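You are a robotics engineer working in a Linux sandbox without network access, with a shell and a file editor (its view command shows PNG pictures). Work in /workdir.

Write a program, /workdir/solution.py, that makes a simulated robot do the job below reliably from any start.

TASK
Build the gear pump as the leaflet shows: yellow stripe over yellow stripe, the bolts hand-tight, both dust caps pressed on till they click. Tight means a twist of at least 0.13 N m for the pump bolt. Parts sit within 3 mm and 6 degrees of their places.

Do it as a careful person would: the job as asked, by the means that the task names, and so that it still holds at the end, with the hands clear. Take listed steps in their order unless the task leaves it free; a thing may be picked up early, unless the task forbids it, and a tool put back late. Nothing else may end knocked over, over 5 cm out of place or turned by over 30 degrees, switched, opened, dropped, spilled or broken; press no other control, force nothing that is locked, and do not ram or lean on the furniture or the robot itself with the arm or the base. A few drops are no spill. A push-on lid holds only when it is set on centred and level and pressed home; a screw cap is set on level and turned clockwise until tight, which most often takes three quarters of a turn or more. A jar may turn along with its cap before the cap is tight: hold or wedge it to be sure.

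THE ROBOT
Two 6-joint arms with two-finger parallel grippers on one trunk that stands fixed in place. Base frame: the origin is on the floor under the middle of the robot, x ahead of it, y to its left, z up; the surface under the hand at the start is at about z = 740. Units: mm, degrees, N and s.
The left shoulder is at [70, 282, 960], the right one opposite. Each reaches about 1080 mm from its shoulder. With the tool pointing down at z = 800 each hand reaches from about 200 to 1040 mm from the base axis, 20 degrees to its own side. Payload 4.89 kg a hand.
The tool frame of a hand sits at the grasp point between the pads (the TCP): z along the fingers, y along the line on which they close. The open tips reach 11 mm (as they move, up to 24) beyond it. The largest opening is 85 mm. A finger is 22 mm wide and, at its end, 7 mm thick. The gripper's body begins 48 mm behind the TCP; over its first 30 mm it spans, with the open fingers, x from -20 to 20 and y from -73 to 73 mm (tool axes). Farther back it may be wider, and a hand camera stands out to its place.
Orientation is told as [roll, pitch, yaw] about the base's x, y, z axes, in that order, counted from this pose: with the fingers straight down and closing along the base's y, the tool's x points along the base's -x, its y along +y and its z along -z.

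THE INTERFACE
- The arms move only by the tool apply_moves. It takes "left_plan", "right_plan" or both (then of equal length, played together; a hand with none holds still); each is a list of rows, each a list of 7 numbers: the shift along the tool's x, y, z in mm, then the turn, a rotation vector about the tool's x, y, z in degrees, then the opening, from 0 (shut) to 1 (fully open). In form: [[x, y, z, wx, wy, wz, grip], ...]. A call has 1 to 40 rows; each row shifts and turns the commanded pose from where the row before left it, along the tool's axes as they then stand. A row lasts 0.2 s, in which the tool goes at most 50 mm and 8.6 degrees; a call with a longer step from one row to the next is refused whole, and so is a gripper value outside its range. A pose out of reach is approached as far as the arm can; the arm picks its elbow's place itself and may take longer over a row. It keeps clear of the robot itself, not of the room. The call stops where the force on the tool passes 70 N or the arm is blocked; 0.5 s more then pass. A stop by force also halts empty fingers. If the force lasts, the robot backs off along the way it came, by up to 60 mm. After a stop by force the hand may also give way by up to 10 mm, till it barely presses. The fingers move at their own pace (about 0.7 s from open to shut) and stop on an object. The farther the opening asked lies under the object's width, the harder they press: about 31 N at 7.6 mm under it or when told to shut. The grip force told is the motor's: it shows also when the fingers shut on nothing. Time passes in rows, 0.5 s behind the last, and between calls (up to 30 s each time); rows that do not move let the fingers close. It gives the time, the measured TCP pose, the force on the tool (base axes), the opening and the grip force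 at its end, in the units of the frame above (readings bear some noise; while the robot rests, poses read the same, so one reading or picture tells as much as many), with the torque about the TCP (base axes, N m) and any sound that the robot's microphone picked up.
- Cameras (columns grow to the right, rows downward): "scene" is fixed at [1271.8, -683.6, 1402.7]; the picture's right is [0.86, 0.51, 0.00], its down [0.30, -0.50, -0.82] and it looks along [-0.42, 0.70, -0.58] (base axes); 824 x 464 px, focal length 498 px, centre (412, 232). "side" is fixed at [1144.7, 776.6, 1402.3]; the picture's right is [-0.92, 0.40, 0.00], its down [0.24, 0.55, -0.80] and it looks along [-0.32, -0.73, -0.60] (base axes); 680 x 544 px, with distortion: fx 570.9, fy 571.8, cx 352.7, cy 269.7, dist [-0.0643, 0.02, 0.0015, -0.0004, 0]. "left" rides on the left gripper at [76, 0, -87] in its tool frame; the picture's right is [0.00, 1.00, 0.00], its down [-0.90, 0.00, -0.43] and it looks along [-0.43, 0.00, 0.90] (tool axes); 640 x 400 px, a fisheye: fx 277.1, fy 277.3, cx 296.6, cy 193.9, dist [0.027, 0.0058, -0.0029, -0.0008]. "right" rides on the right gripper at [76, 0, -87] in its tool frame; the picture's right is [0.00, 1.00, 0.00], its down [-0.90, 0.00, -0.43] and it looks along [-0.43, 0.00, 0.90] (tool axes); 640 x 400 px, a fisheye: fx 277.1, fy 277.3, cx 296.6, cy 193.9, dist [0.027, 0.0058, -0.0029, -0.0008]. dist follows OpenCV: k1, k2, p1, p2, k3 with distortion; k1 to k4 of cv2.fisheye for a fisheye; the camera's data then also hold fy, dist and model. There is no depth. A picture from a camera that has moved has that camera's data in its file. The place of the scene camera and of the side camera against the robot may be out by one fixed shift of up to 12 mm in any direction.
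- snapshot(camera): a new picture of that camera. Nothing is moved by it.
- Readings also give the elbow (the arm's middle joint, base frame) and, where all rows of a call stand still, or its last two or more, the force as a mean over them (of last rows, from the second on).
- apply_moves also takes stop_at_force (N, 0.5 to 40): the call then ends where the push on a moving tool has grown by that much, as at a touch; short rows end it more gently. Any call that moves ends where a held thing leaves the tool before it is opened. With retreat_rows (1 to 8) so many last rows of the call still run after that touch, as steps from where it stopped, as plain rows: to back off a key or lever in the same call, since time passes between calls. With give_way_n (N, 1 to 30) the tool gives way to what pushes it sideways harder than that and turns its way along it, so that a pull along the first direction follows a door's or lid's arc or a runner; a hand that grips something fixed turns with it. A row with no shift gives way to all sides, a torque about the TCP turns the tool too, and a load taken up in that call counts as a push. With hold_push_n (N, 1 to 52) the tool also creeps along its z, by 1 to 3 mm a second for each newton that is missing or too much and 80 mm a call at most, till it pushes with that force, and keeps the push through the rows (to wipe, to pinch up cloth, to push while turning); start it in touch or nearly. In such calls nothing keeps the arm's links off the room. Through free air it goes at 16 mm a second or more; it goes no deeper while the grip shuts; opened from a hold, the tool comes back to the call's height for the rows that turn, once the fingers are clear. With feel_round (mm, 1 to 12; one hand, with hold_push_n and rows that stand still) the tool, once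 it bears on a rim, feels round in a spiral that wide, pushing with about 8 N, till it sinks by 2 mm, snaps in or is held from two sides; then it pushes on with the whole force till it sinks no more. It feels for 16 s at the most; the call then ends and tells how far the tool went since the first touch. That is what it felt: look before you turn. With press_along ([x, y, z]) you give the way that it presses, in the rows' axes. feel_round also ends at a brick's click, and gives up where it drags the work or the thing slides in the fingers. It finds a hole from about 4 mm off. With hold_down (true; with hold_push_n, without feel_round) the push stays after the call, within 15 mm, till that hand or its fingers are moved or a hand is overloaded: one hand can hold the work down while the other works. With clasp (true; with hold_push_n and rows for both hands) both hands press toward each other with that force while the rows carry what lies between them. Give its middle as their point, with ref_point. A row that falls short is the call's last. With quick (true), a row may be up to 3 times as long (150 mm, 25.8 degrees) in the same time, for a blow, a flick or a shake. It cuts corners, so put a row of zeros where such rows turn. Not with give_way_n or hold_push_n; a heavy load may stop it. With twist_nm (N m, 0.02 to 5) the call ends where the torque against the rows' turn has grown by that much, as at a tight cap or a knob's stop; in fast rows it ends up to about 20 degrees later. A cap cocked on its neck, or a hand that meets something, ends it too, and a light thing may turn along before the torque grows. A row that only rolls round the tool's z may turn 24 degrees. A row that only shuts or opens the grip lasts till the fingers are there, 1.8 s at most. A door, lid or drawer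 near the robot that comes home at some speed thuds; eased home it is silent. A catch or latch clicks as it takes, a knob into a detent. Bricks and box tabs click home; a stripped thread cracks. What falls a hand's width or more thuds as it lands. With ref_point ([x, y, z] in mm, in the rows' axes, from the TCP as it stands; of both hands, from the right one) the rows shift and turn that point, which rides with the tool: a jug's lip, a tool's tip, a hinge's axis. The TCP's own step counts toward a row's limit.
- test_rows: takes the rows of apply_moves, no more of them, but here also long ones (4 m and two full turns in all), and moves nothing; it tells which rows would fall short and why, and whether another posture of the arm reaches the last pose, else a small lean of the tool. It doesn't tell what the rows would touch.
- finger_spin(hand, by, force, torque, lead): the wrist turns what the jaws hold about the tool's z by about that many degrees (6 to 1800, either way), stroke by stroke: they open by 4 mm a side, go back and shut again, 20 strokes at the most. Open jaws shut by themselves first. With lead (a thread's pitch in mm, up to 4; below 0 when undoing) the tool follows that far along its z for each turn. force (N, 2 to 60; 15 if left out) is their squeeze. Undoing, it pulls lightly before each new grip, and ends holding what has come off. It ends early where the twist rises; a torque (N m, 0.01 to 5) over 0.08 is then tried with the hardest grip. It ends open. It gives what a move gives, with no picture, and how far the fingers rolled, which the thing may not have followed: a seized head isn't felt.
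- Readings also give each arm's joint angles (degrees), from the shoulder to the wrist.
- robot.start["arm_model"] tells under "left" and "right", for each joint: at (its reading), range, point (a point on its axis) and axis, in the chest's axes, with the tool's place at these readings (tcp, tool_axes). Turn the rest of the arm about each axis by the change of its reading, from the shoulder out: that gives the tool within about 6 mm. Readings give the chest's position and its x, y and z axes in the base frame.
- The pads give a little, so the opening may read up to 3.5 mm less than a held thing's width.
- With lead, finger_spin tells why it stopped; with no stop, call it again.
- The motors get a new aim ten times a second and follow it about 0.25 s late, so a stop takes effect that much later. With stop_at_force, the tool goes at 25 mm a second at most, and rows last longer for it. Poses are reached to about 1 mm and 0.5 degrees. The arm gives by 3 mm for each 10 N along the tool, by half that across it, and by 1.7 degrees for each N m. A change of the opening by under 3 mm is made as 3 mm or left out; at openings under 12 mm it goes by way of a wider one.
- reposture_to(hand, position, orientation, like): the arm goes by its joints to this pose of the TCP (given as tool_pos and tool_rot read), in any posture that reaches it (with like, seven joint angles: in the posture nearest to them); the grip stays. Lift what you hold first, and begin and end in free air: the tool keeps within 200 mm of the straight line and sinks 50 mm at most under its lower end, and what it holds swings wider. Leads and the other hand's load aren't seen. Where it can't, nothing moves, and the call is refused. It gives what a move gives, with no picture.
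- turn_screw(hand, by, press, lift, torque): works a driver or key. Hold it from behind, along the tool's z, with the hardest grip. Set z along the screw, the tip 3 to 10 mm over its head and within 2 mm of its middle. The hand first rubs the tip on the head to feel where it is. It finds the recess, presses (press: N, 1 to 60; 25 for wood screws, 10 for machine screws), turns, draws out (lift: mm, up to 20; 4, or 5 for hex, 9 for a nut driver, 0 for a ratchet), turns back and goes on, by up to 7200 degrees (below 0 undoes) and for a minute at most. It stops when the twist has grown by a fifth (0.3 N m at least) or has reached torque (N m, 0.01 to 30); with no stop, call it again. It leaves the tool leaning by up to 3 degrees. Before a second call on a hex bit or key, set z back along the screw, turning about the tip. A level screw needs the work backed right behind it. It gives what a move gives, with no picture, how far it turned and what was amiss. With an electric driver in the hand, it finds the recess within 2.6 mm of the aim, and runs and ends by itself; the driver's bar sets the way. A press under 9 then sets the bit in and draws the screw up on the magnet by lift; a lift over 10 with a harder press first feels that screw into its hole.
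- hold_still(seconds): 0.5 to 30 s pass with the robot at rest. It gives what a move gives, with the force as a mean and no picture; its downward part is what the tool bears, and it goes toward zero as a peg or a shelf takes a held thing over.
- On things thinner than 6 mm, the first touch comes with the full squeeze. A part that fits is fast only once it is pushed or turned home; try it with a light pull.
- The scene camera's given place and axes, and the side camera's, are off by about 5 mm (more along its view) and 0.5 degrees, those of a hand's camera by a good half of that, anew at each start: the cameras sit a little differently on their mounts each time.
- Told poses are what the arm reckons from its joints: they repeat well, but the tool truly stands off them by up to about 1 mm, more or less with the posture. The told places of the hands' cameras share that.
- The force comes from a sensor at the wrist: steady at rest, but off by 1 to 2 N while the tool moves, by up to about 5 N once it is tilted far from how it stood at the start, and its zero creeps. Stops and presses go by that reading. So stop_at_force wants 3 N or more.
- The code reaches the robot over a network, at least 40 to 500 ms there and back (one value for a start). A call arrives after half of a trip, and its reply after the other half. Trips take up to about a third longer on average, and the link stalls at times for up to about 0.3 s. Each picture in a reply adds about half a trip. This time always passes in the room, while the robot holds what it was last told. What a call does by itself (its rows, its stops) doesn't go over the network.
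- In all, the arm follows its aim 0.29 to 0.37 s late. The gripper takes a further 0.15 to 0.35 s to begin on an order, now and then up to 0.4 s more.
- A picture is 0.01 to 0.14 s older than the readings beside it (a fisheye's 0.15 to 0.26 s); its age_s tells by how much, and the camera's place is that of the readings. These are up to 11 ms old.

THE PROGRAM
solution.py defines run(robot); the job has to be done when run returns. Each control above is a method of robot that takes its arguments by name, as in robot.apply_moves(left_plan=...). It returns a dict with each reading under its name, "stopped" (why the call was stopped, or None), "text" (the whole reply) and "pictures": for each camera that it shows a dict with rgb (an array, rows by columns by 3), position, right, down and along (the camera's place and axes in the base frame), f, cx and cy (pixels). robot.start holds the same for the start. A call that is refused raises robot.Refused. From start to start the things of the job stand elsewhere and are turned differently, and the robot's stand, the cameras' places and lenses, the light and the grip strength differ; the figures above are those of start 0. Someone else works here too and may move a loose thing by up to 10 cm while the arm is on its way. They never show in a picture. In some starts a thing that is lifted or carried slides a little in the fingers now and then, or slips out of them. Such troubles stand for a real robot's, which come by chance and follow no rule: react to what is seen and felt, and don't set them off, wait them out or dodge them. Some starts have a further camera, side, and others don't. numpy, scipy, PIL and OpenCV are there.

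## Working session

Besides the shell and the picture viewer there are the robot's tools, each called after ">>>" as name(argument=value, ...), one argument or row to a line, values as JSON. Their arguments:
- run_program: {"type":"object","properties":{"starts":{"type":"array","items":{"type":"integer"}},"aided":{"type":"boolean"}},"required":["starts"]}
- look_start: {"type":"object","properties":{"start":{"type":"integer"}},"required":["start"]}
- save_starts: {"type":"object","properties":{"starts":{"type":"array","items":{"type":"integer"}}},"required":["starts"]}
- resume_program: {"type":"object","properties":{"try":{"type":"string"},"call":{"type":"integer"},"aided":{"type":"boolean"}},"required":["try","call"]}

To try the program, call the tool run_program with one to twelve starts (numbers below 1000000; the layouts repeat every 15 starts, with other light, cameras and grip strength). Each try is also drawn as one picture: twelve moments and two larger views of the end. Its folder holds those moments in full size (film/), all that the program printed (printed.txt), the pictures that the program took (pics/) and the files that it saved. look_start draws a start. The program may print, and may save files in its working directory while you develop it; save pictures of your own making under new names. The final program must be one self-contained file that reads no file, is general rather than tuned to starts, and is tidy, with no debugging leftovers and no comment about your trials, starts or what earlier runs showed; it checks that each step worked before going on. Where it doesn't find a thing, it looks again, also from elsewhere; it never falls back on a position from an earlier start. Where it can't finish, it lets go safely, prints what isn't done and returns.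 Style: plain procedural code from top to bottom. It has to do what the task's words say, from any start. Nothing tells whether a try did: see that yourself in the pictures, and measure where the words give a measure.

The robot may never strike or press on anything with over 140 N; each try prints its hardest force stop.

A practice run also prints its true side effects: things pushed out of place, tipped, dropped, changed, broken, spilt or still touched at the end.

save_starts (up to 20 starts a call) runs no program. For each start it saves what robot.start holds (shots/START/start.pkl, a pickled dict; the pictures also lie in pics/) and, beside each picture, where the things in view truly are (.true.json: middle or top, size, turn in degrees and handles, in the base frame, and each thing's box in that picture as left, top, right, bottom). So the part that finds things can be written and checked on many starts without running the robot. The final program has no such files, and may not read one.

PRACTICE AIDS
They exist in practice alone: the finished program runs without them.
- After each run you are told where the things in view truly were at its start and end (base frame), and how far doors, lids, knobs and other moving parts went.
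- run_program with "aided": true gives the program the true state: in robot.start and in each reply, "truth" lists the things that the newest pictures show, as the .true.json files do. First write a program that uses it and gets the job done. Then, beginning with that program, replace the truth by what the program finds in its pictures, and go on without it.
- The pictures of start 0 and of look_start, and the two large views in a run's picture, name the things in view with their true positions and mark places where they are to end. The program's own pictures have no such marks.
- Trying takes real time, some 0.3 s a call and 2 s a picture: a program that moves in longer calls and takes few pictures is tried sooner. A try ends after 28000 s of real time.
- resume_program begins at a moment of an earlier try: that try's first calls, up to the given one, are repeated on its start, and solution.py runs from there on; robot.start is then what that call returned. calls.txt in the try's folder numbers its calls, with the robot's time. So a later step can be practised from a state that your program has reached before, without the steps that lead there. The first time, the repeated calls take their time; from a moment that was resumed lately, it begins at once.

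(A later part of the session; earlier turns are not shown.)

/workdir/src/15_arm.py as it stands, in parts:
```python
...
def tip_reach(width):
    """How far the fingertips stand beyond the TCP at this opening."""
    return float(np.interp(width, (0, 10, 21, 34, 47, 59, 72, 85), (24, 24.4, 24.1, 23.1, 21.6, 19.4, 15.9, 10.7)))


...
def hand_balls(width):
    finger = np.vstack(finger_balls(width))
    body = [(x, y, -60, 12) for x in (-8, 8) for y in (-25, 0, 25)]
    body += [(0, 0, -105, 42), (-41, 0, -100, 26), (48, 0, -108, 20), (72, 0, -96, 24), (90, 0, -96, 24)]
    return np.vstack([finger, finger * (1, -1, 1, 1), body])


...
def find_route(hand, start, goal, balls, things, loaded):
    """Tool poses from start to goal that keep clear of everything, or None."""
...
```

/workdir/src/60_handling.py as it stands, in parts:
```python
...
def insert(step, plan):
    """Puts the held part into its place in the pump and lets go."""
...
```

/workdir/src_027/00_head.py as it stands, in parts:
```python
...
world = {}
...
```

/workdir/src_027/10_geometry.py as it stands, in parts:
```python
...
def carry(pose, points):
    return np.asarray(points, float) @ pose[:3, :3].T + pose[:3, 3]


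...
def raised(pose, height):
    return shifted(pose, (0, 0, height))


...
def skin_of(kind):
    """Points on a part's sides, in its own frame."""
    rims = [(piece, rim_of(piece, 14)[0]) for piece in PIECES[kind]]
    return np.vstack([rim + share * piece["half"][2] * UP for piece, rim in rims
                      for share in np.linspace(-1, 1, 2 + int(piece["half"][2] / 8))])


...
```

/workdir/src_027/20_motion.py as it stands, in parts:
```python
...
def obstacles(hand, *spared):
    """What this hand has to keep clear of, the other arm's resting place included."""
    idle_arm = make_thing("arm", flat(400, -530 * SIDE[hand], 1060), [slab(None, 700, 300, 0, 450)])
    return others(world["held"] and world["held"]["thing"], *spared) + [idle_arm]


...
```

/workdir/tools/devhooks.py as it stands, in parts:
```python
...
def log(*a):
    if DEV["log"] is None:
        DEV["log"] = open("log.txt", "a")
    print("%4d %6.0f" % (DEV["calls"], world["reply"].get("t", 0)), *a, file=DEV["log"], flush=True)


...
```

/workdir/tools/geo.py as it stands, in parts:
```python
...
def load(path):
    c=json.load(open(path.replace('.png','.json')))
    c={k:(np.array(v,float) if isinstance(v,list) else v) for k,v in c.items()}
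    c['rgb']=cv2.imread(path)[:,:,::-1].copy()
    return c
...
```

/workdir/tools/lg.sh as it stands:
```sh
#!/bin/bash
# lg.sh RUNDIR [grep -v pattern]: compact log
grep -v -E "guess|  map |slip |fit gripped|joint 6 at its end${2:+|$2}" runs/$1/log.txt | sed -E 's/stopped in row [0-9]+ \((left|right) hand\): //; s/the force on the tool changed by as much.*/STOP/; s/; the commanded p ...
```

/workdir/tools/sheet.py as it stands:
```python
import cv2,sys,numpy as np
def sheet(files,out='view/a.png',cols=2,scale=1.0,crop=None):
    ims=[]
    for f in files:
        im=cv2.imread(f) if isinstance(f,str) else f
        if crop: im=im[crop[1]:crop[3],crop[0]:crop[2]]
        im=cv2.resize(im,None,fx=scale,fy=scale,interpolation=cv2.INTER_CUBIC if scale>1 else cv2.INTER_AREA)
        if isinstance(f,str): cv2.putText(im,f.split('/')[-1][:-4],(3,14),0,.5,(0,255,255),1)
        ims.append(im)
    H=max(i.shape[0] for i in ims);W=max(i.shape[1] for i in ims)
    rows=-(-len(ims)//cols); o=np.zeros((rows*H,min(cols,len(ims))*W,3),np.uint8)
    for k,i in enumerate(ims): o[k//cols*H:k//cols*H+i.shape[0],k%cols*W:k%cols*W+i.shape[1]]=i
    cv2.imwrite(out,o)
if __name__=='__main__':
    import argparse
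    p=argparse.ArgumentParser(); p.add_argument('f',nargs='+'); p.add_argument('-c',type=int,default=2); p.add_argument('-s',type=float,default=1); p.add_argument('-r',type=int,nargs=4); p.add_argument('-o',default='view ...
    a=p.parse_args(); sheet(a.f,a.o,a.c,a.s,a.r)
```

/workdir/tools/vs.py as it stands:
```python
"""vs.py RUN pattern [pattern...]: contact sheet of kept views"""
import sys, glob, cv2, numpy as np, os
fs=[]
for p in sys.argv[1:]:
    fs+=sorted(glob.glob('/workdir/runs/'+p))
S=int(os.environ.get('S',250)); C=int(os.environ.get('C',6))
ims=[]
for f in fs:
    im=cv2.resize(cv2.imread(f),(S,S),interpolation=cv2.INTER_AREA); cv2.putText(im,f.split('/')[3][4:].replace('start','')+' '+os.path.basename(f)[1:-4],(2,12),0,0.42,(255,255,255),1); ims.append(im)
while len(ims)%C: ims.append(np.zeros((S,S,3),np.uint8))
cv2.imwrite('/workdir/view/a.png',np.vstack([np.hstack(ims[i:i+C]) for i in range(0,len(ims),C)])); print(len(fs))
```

View /workdir/view/a.png

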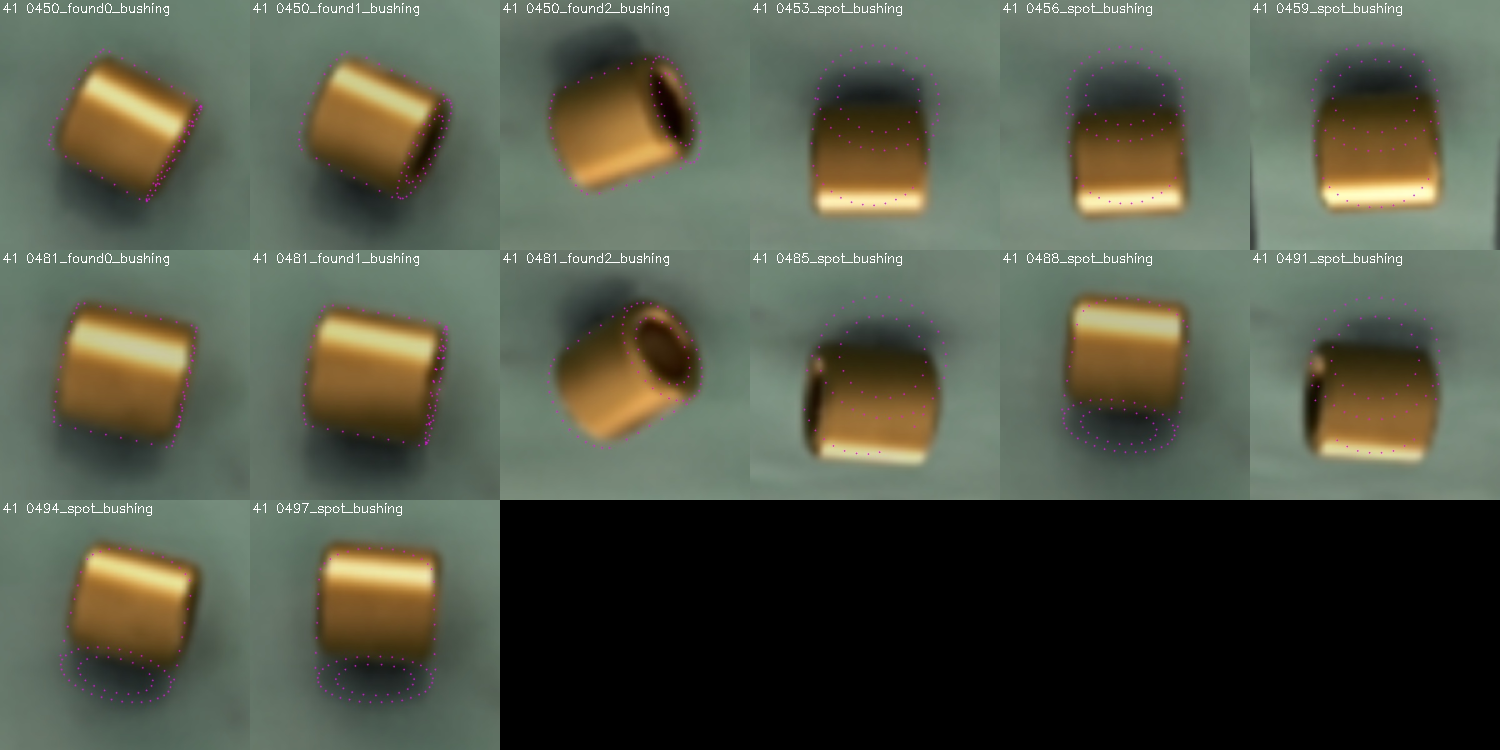

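```bash
cd /workdir; W=150 tools/lg.sh 030_start30 "close in|in hand|felt|touch|feel_round|circle|spin|gripped|cover" | awk '/TROUBLE|!!/{print prev; print; next} {prev=$0}' | uniq | grep -v "twist\|sank\|snap" | head -30; echo; W=150 tools/lg.sh 030_start36 | awk '/STEP 16/{p=1} p' | head -24; echo; W=170 tools/lg.sh 030_start40 | awk '/STEP 4/{p=1} p' | head -32
```

```text
 241 473 plan drive gear [740.1 52.85 790.] right tilt 28 cost 0.9 None [859.82 -15.06 753.55]
 252 488 !! apply_moves stopped: the held thing left the tool2.5, 46.3, 867.6]
 241 473 plan drive gear [740.1 52.85 790.] right tilt 28 cost 0.9 None [859.82 -15.06 753.55]
 252 491 TROUBLE the hand is caught @ place_part>move_part>pick>draw_back
 589 1586 plan red cap [758.01 -10.66 749.] right tilt 28 cost 2.5 None [875.11 0.39 861.55]
 589 1586 plan red cap [758.01 -10.66 749.] right tilt 28 cost 2.5 None [875.11 0.39 861.55]
 613 1637 !! apply_moves stopped: STOP
 614 1642 plan blue cap [628.7 307.03 749.] left tilt 20 cost 3.3 None [846.16 0.64 861.26]
 627 1665 !! apply_moves stopped: the held thing left the tool9.2, 31.1, 915.9]
 614 1642 plan blue cap [628.7 307.03 749.] left tilt 20 cost 3.3 None [846.16 0.64 861.26]
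 627 1673 TROUBLE the arm was stopped on its way @ place_part>move_part>insert>travel
 614 1642 plan blue cap [628.7 307.03 749.] left tilt 20 cost 3.3 None [846.16 0.64 861.26]
 664 1731 TROUBLE no grip on the blue cap @ place_part>move_part
 614 1642 plan blue cap [628.7 307.03 749.] left tilt 20 cost 3.3 None [846.16 0.64 861.26]
 683 1763 TROUBLE no grip on the blue cap @ place_part>move_part
 614 1642 plan blue cap [628.7 307.03 749.] left tilt 20 cost 3.3 None [846.16 0.64 861.26]
 702 1795 TROUBLE no grip on the blue cap @ place_part>move_part
 614 1642 plan blue cap [628.7 307.03 749.] left tilt 20 cost 3.3 None [846.16 0.64 861.26]
 721 1827 TROUBLE no grip on the blue cap @ place_part>move_part
 614 1642 plan blue cap [628.7 307.03 749.] left tilt 20 cost 3.3 None [846.16 0.64 861.26]
 740 1859 TROUBLE no grip on the blue cap @ place_part>move_part
 614 1642 plan blue cap [628.7 307.03 749.] left tilt 20 cost 3.3 None [846.16 0.64 861.26]
 759 1892 TROUBLE no grip on the blue cap @ place_part>move_part
 614 1642 plan blue cap [628.7 307.03 749.] left tilt 20 cost 3.3 None [846.16 0.64 861.26]
 778 1924 TROUBLE no grip on the blue cap @ place_part>move_part
 614 1642 plan blue cap [628.7 307.03 749.] left tilt 20 cost 3.3 None [846.16 0.64 861.26]
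 797 1956 TROUBLE no grip on the blue cap @ place_part>move_part
 614 1642 plan blue cap [628.7 307.03 749.] left tilt 20 cost 3.3 None [846.16 0.64 861.26]
 816 1988 TROUBLE no grip on the blue cap @ place_part>move_part
 614 1642 plan blue cap [628.7 307.03 749.] left tilt 20 cost 3.3 None [846.16 0.64 861.26]

 633 1856 STEP 16 blue cap cpu 117
 633 1856 plan blue cap [732.87 -22.73 749.] right tilt 10 cost 3.1 None [844.84 0.07 862.14]
 639 1872 close in 55.0 upside down [778.08 41.8 749.] moved 80.8 0.0 true [778. 41. 749.]
 657 1910 TROUBLE no grip on the blue cap @ place_part>move_part
 658 1912 plan blue cap [777.77 41.35 749.] right tilt 20 cost 3.2 None [844.84 0.07 862.14]
 661 1917 close in 55.0 upright [777.72 41.33 749.] moved 0.0 0.0 true [778. 41. 749.]
 664 1922 close in 22 upright [778.05 41.31 749.] moved 0.3 0.0 true [778. 41. 749.]
 666 1926 gripped 22.8 [0.3 -0.7 0.1]
 672 1936 in hand [-0.27 -0.02 -0.02 0.07 -0.04] 1.00 wide [-0.41 0.14 -0.16 1.2 -0.03] 1.00 width 22.8
 672 1936 true in hand: world [0.13 -0.05 -0.21] tool [-0.02 -0.1 0.23] tilt 0 
 675 1942 felt left 10.0 force [0.1 0.1 -0.1] moment [0.12 0.03 0.] off [0.31 0.02] STOP
 676 1942 !! apply_moves stopped: it sank and bears again, or is held from two sides
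 676 1948 feel_round [-0.89 -0.58 2.65] {'stopped': 'it sank and bears again, or is held from two sides'the right tool went since the first touch': [-
 680 1957 touch right over -0.6
 681 1957 !! apply_moves stopped: STOP
 681 1961 pressed 25 -1.6436565246690407 [-0.9 0. 1.5] snap
 683 1969 END 0 left; pics 127 cpu 128

 193 418 STEP 4 wear plate cpu 54
 193 418 plan wear plate [862.3 389.82 753.] left tilt 36 cost 3.3 None [840.18 99.7 802.23]
 196 425 close in 55.0 upright [862.57 390. 753.] moved 0.3 0.1 true [862. 390. 753.]
 199 430 close in 22 upright [862.32 389.79 753.] moved 0.0 0.1 true [862. 390. 753.]
 201 435 gripped 58.1 [0.2 2.7 0.2]
 207 447 in hand [0.11 -0.02 -0. -0.08 -0.13] 0.21 wide [-3.54 -0.88 -1.71 -7.01 -0.09] 0.26 width 58.1
 207 447 true in hand: world [0.45 11.07 -6.6] tool [-12.85 -0.46 -1.06] tilt 38 SLID
 210 455 felt left 28.1 force [0.1 -0.2 2.1] moment [-0.31 -0.15 0.1] off [-0.27 0.02] STOP
 211 459 circle [-0.87 0.02 30.77] [1. -2.4 2.2]
 213 462 felt left 27.7 force [1. -0.6 1.3] moment [-0.34 -0.01 0.01] off [-0.84 -0.08] STOP
 214 466 circle [-1.14 0.12 30.67] [0.3 -1.4 2.2]
 216 469 felt left 27.4 force [0.6 -0.7 0.8] moment [-0.36 -0.1 0.06] off [0.11 0.06] STOP
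 217 472 circle [-0.59 -0.14 30.57] [1. -2.5 2.5]
 219 475 felt left 27.5 force [0.8 0. 0.8] moment [-0.35 -0.04 0.04] off [-0.36 0.07] STOP
 220 479 circle [-0.36 0.07 30.47] [0.8 0.7 0.5]
 222 482 felt left 27.5 force [0.1 -0.3 1.1] moment [-0.25 -0.13 0.07] off [-0.49 -0.04] STOP
 223 486 circle [-0.29 -0.14 30.17] [1.1 0.7 1.8]
 225 489 felt left 27.2 force [-0.1 0.6 2.1] moment [-0.3 -0.08 0.05] off [-0.47 -0.26] STOP
 226 493 circle [0.33 -0.06 29.97] [1.2 0.5 0.8]
 229 497 in hand [-0.06 0.01 -0. 0.02 -0.02] 0.13 wide [-0.75 -0.68 -0.72 -5.84 0.17] 0.21 width 58.1
 229 497 true in hand: world [-0.31 9.48 -5.] tool [-10.61 0.32 -1.49] tilt 24 SLID
 232 505 felt left 27.4 force [-0.2 0.2 1.9] moment [-0.25 -0.04 0.03] off [0.13 0.12] STOP
 233 509 circle [-0.27 0.42 30.47] [0.4 -1.1 1.9]
 235 512 felt left 27.5 force [0.7 -0.1 1.4] moment [-0.29 0. 0.] off [-0.14 0.41] STOP
 236 515 circle [-0.44 -0.59 30.07] [0. -1.3 2.7]
 238 519 felt left 27.2 force [0. 0.5 1.4] moment [-0.32 -0.06 0.05] off [-0.14 -0.38] STOP
 239 522 circle [-0.54 -0.38 30.07] [0.1 -1. 1.3]
 241 525 felt left 27.2 force [-0.3 0.7 0.8] moment [-0.29 -0.07 0.03] off [0.24 -0.31] STOP
 242 529 circle [-0.66 -0.11 30.27] [0.4 -0.7 1.6]
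 244 532 felt left 27.1 force [-0.4 0.4 0.7] moment [-0.29 -0.09 0.07] off [0.28 -0.19] STOP
 245 536 circle [-0.12 0.11 30.07] [0.1 -0.4 1.5]
 247 539 felt left 27.0 force [-0.2 1.2 1.1] moment [-0.34 -0.04 0.01] off [-0.04 -0.13] STOP
```

```bash
cd /workdir; W=150 tools/lg.sh 030_start40 "felt left|circle|close in" | awk '/STEP 4/{p=1} /STEP 6/{p=0} p' | head -60; ls runs/030_start40/v02[0-3]* | head; python tools/vs.py '030_start40/v0[2-6]*held_wear*'
```

```text
 193 418 STEP 4 wear plate cpu 54
 193 418 plan wear plate [862.3 389.82 753.] left tilt 36 cost 3.3 None [840.18 99.7 802.23]
 201 435 gripped 58.1 [0.2 2.7 0.2]
 207 447 in hand [0.11 -0.02 -0. -0.08 -0.13] 0.21 wide [-3.54 -0.88 -1.71 -7.01 -0.09] 0.26 width 58.1
 207 447 true in hand: world [0.45 11.07 -6.6] tool [-12.85 -0.46 -1.06] tilt 38 SLID
 229 497 in hand [-0.06 0.01 -0. 0.02 -0.02] 0.13 wide [-0.75 -0.68 -0.72 -5.84 0.17] 0.21 width 58.1
 229 497 true in hand: world [-0.31 9.48 -5.] tool [-10.61 0.32 -1.49] tilt 24 SLID
 251 547 in hand [0.14 -0.02 -0. -0.06 -0.21] 0.17 wide [0.43 -0.63 -0.32 -5.55 0.13] 0.21 width 58.1
 251 547 true in hand: world [0.19 9.51 -4.84] tool [-10.55 -0.17 -1.6] tilt 24 SLID
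 271 596 TROUBLE the wear plate does not go in @ place_part>move_part>insert
 277 612 plan wear plate [862.75 389.82 753.] left tilt 55 cost 4.0 None [840.18 99.7 802.23]
 285 626 gripped 58.1 [0.4 3.1 -0.8]
 291 638 in hand [0.09 -0.02 -0.01 -0.07 -0.06] 0.15 wide [-0.98 -0.37 -0.95 -0.93 -0.13] 0.19 width 58.1
 291 638 true in hand: world [0.1 7.37 -2.7] tool [-6.45 -0.12 -4.48] tilt 15 SLID
 325 717 in hand [-0.01 -0. -0. -0.01 -0.08] 0.09 wide [-6.26 -1. -4.13 -0.89 -0.01] 0.08 width 58.1
 325 717 true in hand: world [0.07 8.64 -1.68] tool [-6.36 -0.05 -6.09] tilt 23 SLID
 347 768 in hand [-0.1 0.03 0.03 0.05 -0.08] 0.09 wide [-1.95 0.72 0.17 -1.44 -0.01] 0.12 width 58.1
 347 768 true in hand: world [-0.05 8.17 -1.4] tool [-5.85 0.06 -5.88] tilt 24 SLID
 367 818 TROUBLE the wear plate does not go in @ place_part>move_part>insert
 373 835 plan wear plate [863.77 395.33 753.] left tilt 28 cost 4.0 None [840.18 99.7 802.23]
 376 843 plan wear plate [864.83 401.79 753.] left tilt 20 cost 2.9 None [840.18 99.7 802.23]
 384 864 gripped 58.1 [0.2 1.8 0.2]
 390 876 in hand [0.13 -0.01 0.01 0.01 -0.14] 0.13 wide [1.52 -1.01 0.04 -2.68 -0.28] 0.19 width 58.1
 390 876 true in hand: world [-0.45 10.83 -7.7] tool [-12.79 0.48 3.6] tilt 38 SLID
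 412 927 in hand [0.06 0.01 0.01 0.08 -0.04] 0.13 wide [-0.05 -2.13 -0.77 0.7 -0.05] 0.18 width 58.1
 412 927 true in hand: world [-0.63 8.79 -6.27] tool [-10.39 0.55 2.96] tilt 24 SLID
 434 977 in hand [0.23 0.02 0.03 0.07 -0.07] 0.15 wide [2.31 -1.39 0.12 0.38 -0.19] 0.22 width 58.1
 434 977 true in hand: world [-0.37 8.49 -5.87] tool [-9.97 0.36 2.68] tilt 23 SLID
 454 1026 TROUBLE the wear plate does not go in @ place_part>move_part>insert
 460 1044 plan wear plate [865.14 402.17 753.] left tilt 20 cost 3.4 None [840.18 99.7 802.23]
 468 1062 gripped 58.1 [-0.4 1.8 0.3]
 474 1074 in hand [0.39 0.03 0.03 0.08 0.06] 0.17 wide [-0.97 -1.5 0.28 0.09 0.04] 0.24 width 58.1
 474 1074 true in hand: world [-0.02 11.06 -8.6] tool [13.32 0.03 4.37] tilt 38 SLID
 496 1124 in hand [0.38 0.03 0.03 0.03 -0.] 0.25 wide [-1.01 -0.95 0.07 -0.5 -0.05] 0.26 width 58.1
 496 1124 true in hand: world [-0.06 9.56 -5.9] tool [10.99 -0.08 2.33] tilt 24 SLID
 518 1174 in hand [0.43 0.03 0.03 0.11 0.02] 0.21 wide [-1.59 -0.19 -0.35 0.43 -0.1] 0.27 width 58.1
 518 1174 true in hand: world [-0.24 8.6 -5.93] tool [10.1 -0.19 2.67] tilt 24 SLID
 538 1223 TROUBLE the wear plate does not go in @ place_part>move_part>insert
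 544 1241 plan wear plate [865.1 405.24 753.] left tilt 45 cost 3.3 None [840.18 99.7 802.23]
 552 1260 gripped 58.1 [-0.5 2. -1.3]
 558 1272 in hand [0.03 0.02 0.02 -0.03 -0.23] 0.20 wide [-0.13 1.03 0.99 -8.27 0.08] 0.29 width 58.1
 558 1272 true in hand: world [0.51 8.71 -6.84] tool [-10.99 -0.53 -1.33] tilt 37 SLID
 580 1322 in hand [0.08 0. 0.01 0. -0.2] 0.15 wide [-0.05 -2.71 -2.71 -3.16 0.03] 0.33 width 58.1
 580 1322 true in hand: world [-0.3 7.78 -5.5] tool [-9.39 0.29 -1.59] tilt 24 SLID
 602 1372 in hand [0.05 -0. 0.01 -0.02 -0.18] 0.15 wide [2.37 -3.03 -2.17 -0.76 0.13] 0.31 width 58.1
 602 1372 true in hand: world [-0.25 7.05 -5.37] tool [-8.78 0.25 -1.16] tilt 25 SLID
 622 1421 TROUBLE the wear plate does not go in @ place_part>move_part>insert
 628 1439 plan wear plate [864.22 409.52 753.] left tilt 20 cost 4.1 None [840.18 99.7 802.23]
 636 1453 gripped 58.1 [-1.1 2. -0.4]
 642 1464 in hand [-0.13 -0.02 -0.02 -0.03 -0.05] 0.13 wide [2.51 -0.51 0.48 -3.71 -0.26] 0.22 width 58.1
 642 1464 true in hand: world [0.64 10.21 -8.17] tool [-12.38 -0.58 4.23] tilt 38 SLID
 664 1515 in hand [0.06 -0.01 0. 0.03 -0.07] 0.12 wide [1.87 -1.92 -0.2 -3.39 -0.13] 0.22 width 58.1
 664 1515 true in hand: world [0.28 9.24 -7.] tool [-11.07 -0.29 3.43] tilt 25 SLID
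 686 1565 in hand [0.14 -0.01 0.01 -0.01 -0.12] 0.11 wide [1.26 -1.27 -0.13 -3.61 -0.1] 0.22 width 58.1
 686 1565 true in hand: world [0.06 8.88 -6.53] tool [-10.57 -0.05 3.1] tilt 24 SLID
 706 1614 TROUBLE the wear plate does not go in @ place_part>move_part>insert
 712 1632 plan wear plate [864.91 411.76 753.] left tilt 10 cost 4.4 None [840.18 99.7 802.23]
 720 1652 gripped 58.1 [-2.7 0.4 0.2]
 726 1664 in hand [0.51 0.05 0.04 0.09 0.1] 0.30 wide [0.18 5.22 -0.86 2.33 0.02] 0.95 width 58.1
 726 1664 true in hand: world [-0.49 6.35 -0.6] tool [6.36 -0.48 -0.5] tilt 3 SLID
runs/030_start40/v0207_held_wearplate.jpg
runs/030_start40/v0229_held_wearplate.jpg
18
```

View /workdir/view/a.png

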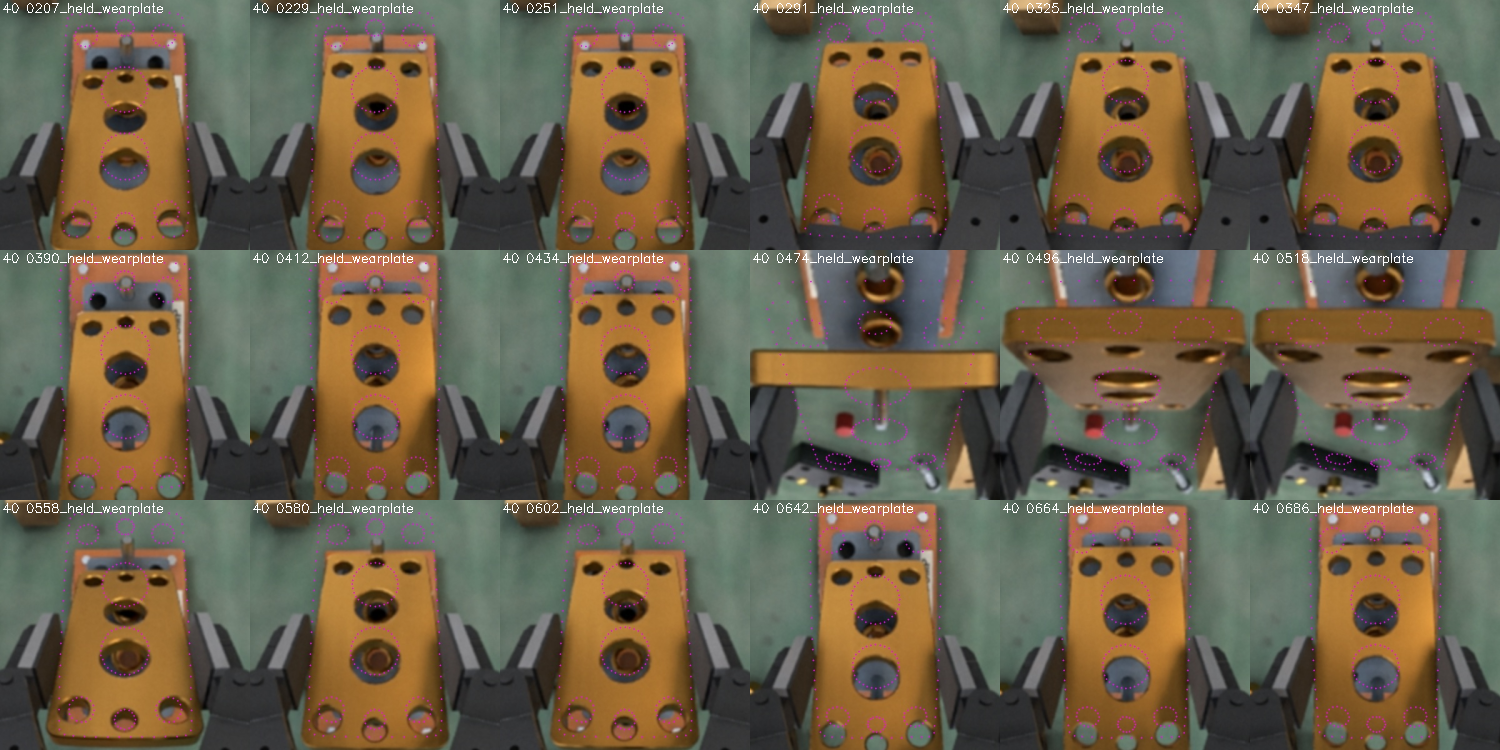

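```bash
cd /workdir; cat tools/dev.py | head -30; cat > /tmp/q.py <<'EOF'
import sys; sys.path.insert(0,'/workdir/tools')
from dev import *
import pickle,glob
for n in (203,207,287,291,390,474,558,642,726):
    f=sorted(glob.glob('/workdir/runs/030_start40/s%04d.pkl'%n))
    if not f: print(n,'none'); continue
    s=pickle.load(open(f[0],'rb')); h=s['state']['held']
    T=s['truth']; T=T.get('things',[]) if isinstance(T,dict) else T
    t=[t for t in T if t['name']=='wear plate']
    print(n,'tool',s['tool'][:3,3].round(1),'z',s['tool'][:3,2].round(2),'x',s['tool'][:3,0].round(2), t and {k:t[0][k] for k in t[0] if k not in('name','boxes','box')})
    if h:
        g=h['grip']['tool']; tip=carry(g,(0,0,tip_reach(58))); print('    tip in part',tip.round(1),'part x in world',(s['tool']@h['pose'])[:3,0].round(2), 'mid', carry(s['tool']@h['pose'],(0,0,4)).round(1))
EOF
python /tmp/q.py; sed -n 200,208p runs/030_start40/calls.txt | cut -c1-300
```

```text
"""offline access to the program's parts"""
import glob, json, os, sys, pickle, time
import numpy as np, cv2
np.set_printoptions(precision=2,suppress=True,linewidth=150)
sys.path.insert(0,'/workdir/tools')
from sheet import sheet
for f in sorted(glob.glob('/workdir/src/[0-9]*.py')): exec(compile(open(f).read(),f,'exec'))
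world.update(mount={'left':np.eye(4),'right':np.eye(4)},things=[],held=None,busy=None,sounds='',pump={});world['ruled out']=[];world['failed']=[]
def log(*a): print(*a)
def keep_view(*a): pass
NOM=np.eye(4); NOM[:3]=np.array([[0,1,0],[-.9030,0,-.4297],[-.4297,0,.9030],[76.2,0,-86.9]]).T
def loadview(path,width=85):
    c=json.load(open(path.replace('.png','.json'))); c['rgb']=cv2.imread(path)[:,:,::-1].copy()
    T=np.eye(4); T[:3]=np.array([c[k] for k in ('right','down','along','position')]).T
    v=make_view('left' if 'left' in path else 'right',c,T@np.linalg.inv(NOM),width); v['raw']=c['rgb']; v['path']=path
    return v
def overlay(view,items,scale=5,size=None,px=200):
    uv=np.vstack([project(view,carry(p,o[:,:3])) for p,o in items]); c=(uv.min(0)+uv.max(0))/2
    h=size or int((uv.max(0)-uv.min(0)).max()/2+8); scale=scale if size else px/h
    M=np.array([[scale,0,-(c[0]-h)*scale],[0,scale,-(c[1]-h)*scale]])
    im=cv2.warpAffine(np.ascontiguousarray(view['raw'][:,:,::-1]),M,(int(2*h*scale),int(2*h*scale)),flags=cv2.INTER_CUBIC)
    for q in uv@M[:,:2].T+M[:,2]: cv2.circle(im,(int(round(q[0])),int(round(q[1]))),1,(255,0,255),-1)
    return im
NAMES={'bronze bushing':'bushing','dowel pin':'dowel','gear housing':'housing','pump cover':'cover','blue dust cap':'blue cap','red dust cap':'red cap','pump bolt':'bolt'}
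def truths(s):
    return [dict(t,name=NAMES.get(t['name'],t['name'])) for t in json.load(open(f'/workdir/shots/{s%15}/pics/000_scene.true.json'))['things']]
203 tool [862.5 408.9 772.2] z [-0.   -0.58 -0.81] x [-0.   -0.81  0.58] {'centre': [862.0, 390.0, 753.0], 'size': [108.0, 58.0, 8.0], 'yaw': -90.0, 'tilt': 0, 'foot_top_z': [749.0, 757.0]}
207 tool [840.5 118.9 875.9] z [ 0.   -0.58 -0.81] x [-0.   -0.81  0.58] {'centre': [841.0, 111.0, 850.0], 'size': [108.0, 58.0, 8.0], 'yaw': -90.0, 'tilt': 38, 'foot_top_z': [813.0, 886.0]}
    tip in part [7.2 0.  7.5] part x in world [-0.    1.    0.01] mid [840.5  99.9 856.6]
287 tool [863.6 405.8 770.8] z [-0.   -0.82 -0.58] x [-0.   -0.58  0.82] {'centre': [863.0, 396.0, 753.0], 'size': [108.0, 58.0, 8.0], 'yaw': -90.0, 'tilt': 0, 'foot_top_z': [749.0, 757.0]}
291 tool [840.8 110.1 875.5] z [ 0.01 -0.82 -0.57] x [ 0.   -0.58  0.82] {'centre': [841.0, 107.0, 855.0], 'size': [108.0, 58.0, 8.0], 'yaw': -89.0, 'tilt': 15, 'foot_top_z': [837.0, 873.0]}
    tip in part [-6.3  0.  10. ] part x in world [-0.  1. -0.] mid [840.9  99.6 857.7]
390 tool [840.5 114.8 877.6] z [-0.   -0.34 -0.94] x [-0.   -0.94  0.34] {'centre': [840.0, 110.0, 850.0], 'size': [108.0, 58.0, 8.0], 'yaw': -90.0, 'tilt': 38, 'foot_top_z': [813.0, 887.0]}
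    tip in part [9.2 0.  4.8] part x in world [0. 1. 0.] mid [840.4  99.2 857.7]
474 tool [840.  116.4 877.2] z [-0.   -0.34 -0.94] x [-0.    0.94 -0.34] {'centre': [840.0, 111.0, 849.0], 'size': [108.0, 58.0, 8.0], 'yaw': -90.0, 'tilt': 38, 'foot_top_z': [812.0, 886.0]}
    tip in part [-9.2  0.   4.8] part x in world [ 0. -1.  0.] mid [840.   99.9 857.6]
558 tool [840.5 120.6 876.3] z [-0.   -0.71 -0.71] x [ 0.   -0.71  0.71] {'centre': [841.0, 109.0, 851.0], 'size': [108.0, 58.0, 8.0], 'yaw': -90.0, 'tilt': 37, 'foot_top_z': [815.0, 886.0]}
    tip in part [6.6 0.  8.8] part x in world [-0.  1. -0.] mid [840.5 100.3 857.8]
642 tool [839.4 115.7 876.6] z [-0.   -0.34 -0.94] x [-0.   -0.94  0.34] {'centre': [840.0, 110.0, 849.0], 'size': [108.0, 58.0, 8.0], 'yaw': -90.0, 'tilt': 38, 'foot_top_z': [812.0, 885.0]}
    tip in part [9.2 0.  4.8] part x in world [0. 1. 0.] mid [839.4  99.8 857.2]
726 tool [840.5 114.1 876.1] z [-0.   -0.17 -0.99] x [-0.    0.99 -0.17] {'centre': [840.0, 106.0, 857.0], 'size': [108.0, 58.0, 8.0], 'yaw': -90.0, 'tilt': 3, 'foot_top_z': [850.0, 864.0]}
    tip in part [-11.    0.    2.9] part x in world [ 0. -1.  0.] mid [840.5  99.6 857.6]
200 432.9 s apply_moves
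201 435.3 s apply_moves
202 436.7 s hold_still
203 437.0 s snapshot
204 439.4 s apply_moves
205 445.7 s apply_moves
206 447.0 s hold_still
207 447.4 s snapshot
208 449.1 s apply_moves
```

```bash
cd /workdir; cat tools/why.py; cat > /tmp/q.py <<'EOF'
import sys; sys.path.insert(0,'/workdir/tools')
from dev import *
s=pickle.load(open('/workdir/runs/030_start40/s0207.pkl','rb')); world.update(s['state']); h=world['held']
s0=pickle.load(open('/workdir/runs/030_start40/s0203.pkl','rb'))
sk=carry(h['pose'],skin_of('wear plate')); balls=np.vstack([hand_balls(58),np.c_[sk,0*sk[:,0]]])
r=find_route('left',raised(s0['tool'],20),s['tool'],balls,obstacles('left'),True)
P=r@h['pose']
print(np.array([p[:3,3] for p in P[::max(1,len(P)//22)]]).round(0).tolist())
EOF
python /tmp/q.py; ls runs/030_start30/s07[0-2]*; python tools/why.py runs/030_start30/s0702.pkl "blue cap" 845 104 | tail -12; python tools/vs.py '030_start30/v06[2-8]*'
```

```text
import sys; sys.path.insert(0,'/workdir/tools')
from dev import *
def why(thing,top=14,spared=()):
    grips=grips_for(thing['kind'],thing['way']); poses=same_poses(thing['kind'],thing['way'],thing['pose'])
    tools=(poses[:,None]@np.array([g['tool'] for g in grips])); rows=[]
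    for hand in SIDE:
        things=obstacles(hand,thing,*spared); names=['bench']+[t['kind'] for t in things]
        for gi,g in enumerate(grips):
            J=joints_for(hand,tools[:,gi]); ok=within_ranges(J)
            if not ok.any(): continue
            worst=np.full(ok.sum(),99.); who=np.zeros(ok.sum(),int); st=np.zeros(ok.sum(),int)
            for k,c in enumerate([lambda t:t,lambda t:t@frame((0,0,-55)),lambda t:t@frame((0,0,-20)),lambda t:raised(t,8)]):
                j=joints_for(hand,c(tools[ok,gi])); bad=~within_ranges(j)
                r=room_at(hand,np.nan_to_num(j),hand_balls(g['open']),things); r[0]=np.where(r[0]>0.4,40,r[0]); m=np.where(bad,-98,r.min(0))
                u=m<worst; worst[u]=m[u]; who[u]=r.argmin(0)[u]; st[u]=k
            i=worst.argmax(); T=tools[ok,gi][i]
            rows.append((worst[i],hand,names[who[i]],st[i],'z',T[:3,2],'x',T[:3,0],'w',g['width'],'cost %.1f'%g['cost'],J[ok][i].round()))
    rows.sort(key=lambda r:-r[0])
    print(thing['kind'],middle_of(thing),'axis',thing['pose'][:3,2],len(rows))
    for r in rows[:top]: print('  %.1f'%r[0],*r[1:])
def nearest(kind,xy): return min(loose(kind),key=lambda t:length(middle_of(t)[:2]-xy))
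if __name__=='__main__':
    d=pickle.load(open(sys.argv[1],'rb')); world.update(d['state'] if isinstance(d,dict) else d[0])
    why(nearest(sys.argv[2],[float(a) for a in sys.argv[3:5]]))
[[862.0, 390.0, 769.0], [859.0, 379.0, 769.0], [855.0, 367.0, 765.0], [851.0, 357.0, 772.0], [847.0, 345.0, 776.0], [843.0, 332.0, 777.0], [839.0, 319.0, 777.0], [836.0, 305.0, 777.0], [832.0, 288.0, 777.0], [829.0, 272.0, 777.0], [827.0, 258.0, 785.0], [826.0, 247.0, 805.0], [826.0, 238.0, 827.0], [826.0, 228.0, 848.0], [826.0, 213.0, 861.0], [827.0, 192.0, 861.0], [829.0, 178.0, 853.0], [830.0, 170.0, 834.0], [832.0, 157.0, 826.0], [834.0, 141.0, 831.0], [836.0, 132.0, 849.0], [837.0, 122.0, 860.0], [839.0, 108.0, 857.0]]
runs/030_start30/s0702.pkl
runs/030_start30/s0706.pkl
runs/030_start30/s0709.pkl
runs/030_start30/s0712.pkl
runs/030_start30/s0715.pkl
runs/030_start30/s0718.pkl
runs/030_start30/s0721.pkl
runs/030_start30/s0725.pkl
runs/030_start30/s0728.pkl
10Traceback (most recent call last):
  File "/workdir/tools/why.py", line 24, in <module>
    why(nearest(sys.argv[2],[float(a) for a in sys.argv[3:5]]))
        ~~~~~~~^^^^^^^^^^^^^^^^^^^^^^^^^^^^^^^^^^^^^^^^^^^^^^^
  File "/workdir/tools/why.py", line 21, in nearest
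    def nearest(kind,xy): return min(loose(kind),key=lambda t:length(middle_of(t)[:2]-xy))
                                 ~~~^^^^^^^^^^^^^^^^^^^^^^^^^^^^^^^^^^^^^^^^^^^^^^^^^^^^^^
ValueError: min() iterable argument is empty
```

View /workdir/view/a.png

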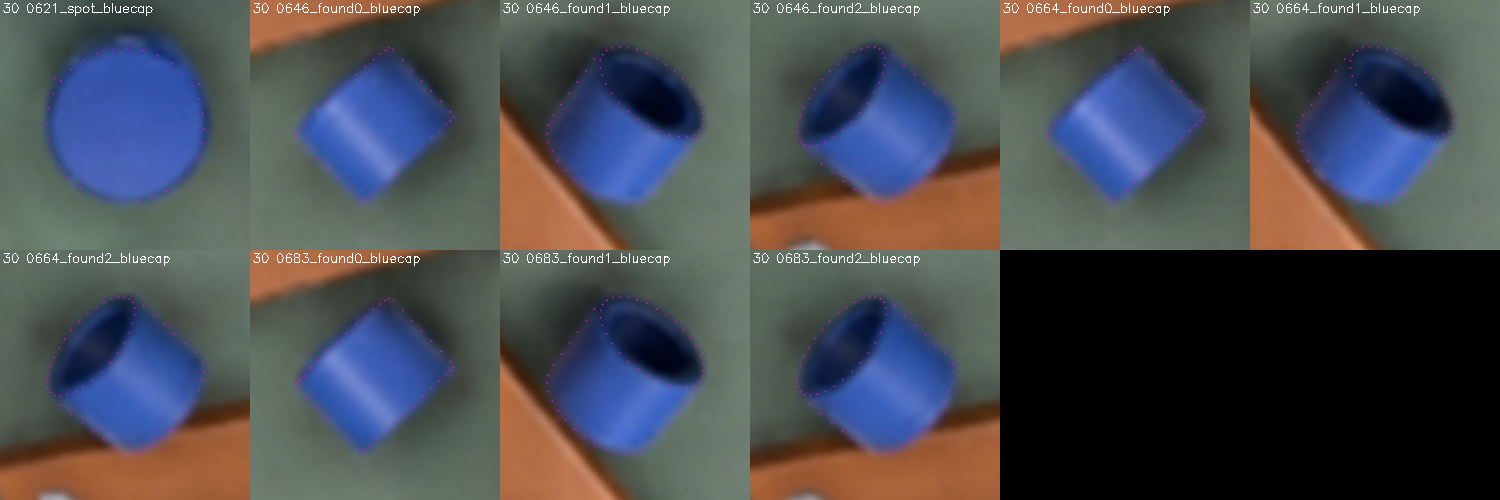

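```bash
cd /workdir; cat > tools/drops.py <<'EOF'
import sys,glob,re,pickle,os
import numpy as np
NAMES={'bronze bushing':'bushing','dowel pin':'dowel','gear housing':'housing','pump cover':'cover','blue dust cap':'blue cap','red dust cap':'red cap','pump bolt':'bolt'}
def things(s):
    T=s['truth']; return T.get('things',[]) if isinstance(T,dict) else T
for d in sorted(sum([glob.glob('/workdir/runs/%s*'%a) for a in sys.argv[1:]],[])):
    if not os.path.exists(d+'/log.txt'): continue
    L=[l for l in open(d+'/log.txt') if 'guess' not in l]; kind=None; gripped=False
    S=sorted(glob.glob(d+'/s[0-9]*.pkl'))
    for i,l in enumerate(L):
        m=re.search(r'plan (?:drag )?([a-z ]+) \[([^\]]*)\]',l)
        if m: kind=m.group(1); frm=np.array(m.group(2).split(),float); gripped=False
        if ' gripped' in l and 'fit' not in l: gripped=float(l.split('gripped')[1].split()[0])>3
        if ('left the tool' in l and gripped) or 'INJECT' in l:
            gripped=False
            n=int(l.split()[0]); at=re.findall(r'\[([^\]]*)\]',l); at=np.array(at[-1].replace(',',' ').split(),float) if at else None
            later=[f for f in S if int(f[-8:-4])>n][:3]; best=None
            for f in later:
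                for t in things(pickle.load(open(f,'rb'))):
                    if NAMES.get(t['name'],t['name'])==kind and at is not None:
                        c=np.array(t['centre'])
                        if kind in('bushing','dowel','bolt') and c[2] in (800,842,815,834) and t['tilt']<5: continue
                        if best is None or np.linalg.norm(c[:2]-at[:2])<=np.linalg.norm(np.array(best['centre'][:2])-at[:2]): best=t
            nxt=next((j for j in range(i,len(L)) if 'STEP' in L[j] or 'END' in L[j]),len(L)-1)
            tr=[re.sub(r' @.*','',x.split('TROUBLE')[1]).strip() for x in L[i:nxt] if 'TROUBLE' in x][1:]
            ok='STEP' in L[nxt] or 'END 0' in L[nxt]
            print(d[-11:].lstrip('/'),n,kind,'at',None if at is None else at.round().astype(int),'->',best and (np.array(best['centre']).astype(int),best['tilt']),'OK' if ok else 'FAIL','%ds'%(float(L[nxt].split()[1])-float(l.split()[1])),'; '.join(dict.fromkeys(tr))[:110])
EOF
python tools/drops.py 016 017 018 019 02 030 | sed 's/array//'
```

```text
Traceback (most recent call last):
  File "/workdir/tools/drops.py", line 19, in <module>
    for t in things(pickle.load(open(f,'rb'))):
             ~~~~~~^^^^^^^^^^^^^^^^^^^^^^^^^^^
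  File "/workdir/tools/drops.py", line 5, in things
    T=s['truth']; return T.get('things',[]) if isinstance(T,dict) else T
      ~^^^^^^^^^
KeyError: 'truth'
```

```bash
cd /workdir; sed -i "s/T=s\['truth'\]; return/T=s.get('truth',[]); return/" tools/drops.py; python tools/drops.py 016 017 018 019 02 030 | sed 's/array//'
```

```text
016_start0 307 bushing at None -> None FAIL 162s the arm was stopped on its way; too many attempts
016_start0 323 bushing at None -> None FAIL 130s too many attempts
017_start0 270 housing at None -> None OK 77s the hand is caught
017_start0 360 cover at None -> None OK 236s 
017_start0 612 bolt at None -> None FAIL 69s no grip on the bolt; too many attempts
017_start10 451 bolt at None -> None OK 222s 
017_start11 352 bushing at None -> None FAIL 2042s no bushing is to be seen; no place to look from; too many attempts
017_start7 347 cover at None -> None FAIL 1496s no cover is to be seen; too many attempts
017_start8 528 bolt at None -> None FAIL 75s too many attempts
017_start9 517 bolt at None -> None FAIL 61s the hand is caught; too many attempts
027_start15 215 wear plate at [908 -78 870] -> (([930, -79, 749]), 10) OK 141s 
027_start15 338 housing at [946  67 827] -> (([955,  95, 759]), 8) OK 147s 
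027_start15 534 bolt at [798 441 793] -> (([852, 314, 747]), 85) OK 260s 
027_start21 611 red cap at [703  62 783] -> (([696, 103, 749]), 0) OK 83s 
027_start27 185 dowel at [ 817 -155  828] -> (([ 805, -166,  765]), 0) FAIL 1739s no dowel is to be seen; no free way for the arm; too many attempts
027_start29 473 bolt at [708 400 798] -> (([691, 355, 747]), 85) OK 246s 
030_start30 252 drive gear at [742  46 868] -> (([740,  53, 790]), 0) OK 77s 
030_start30 627 blue cap at [809  31 916] -> (([845, 104, 751]), 89) FAIL 460s no grip on the blue cap; too many attempts
030_start32 373 cover at [1006 -316  841] -> (([1024, -340,  761]), 0) OK 94s 
030_start38 622 bolt at [ 750 -135  798] -> None OK 224s 
030_start41 268 wear plate at [880 -45 885] -> (([946, -85, 755]), 11) OK 96s 
030_start41 431 bushing at [1021 -126  806] -> (([1018,  -91,  750]), 90) FAIL 202s the fingers missed the bushing; too many attempts
```

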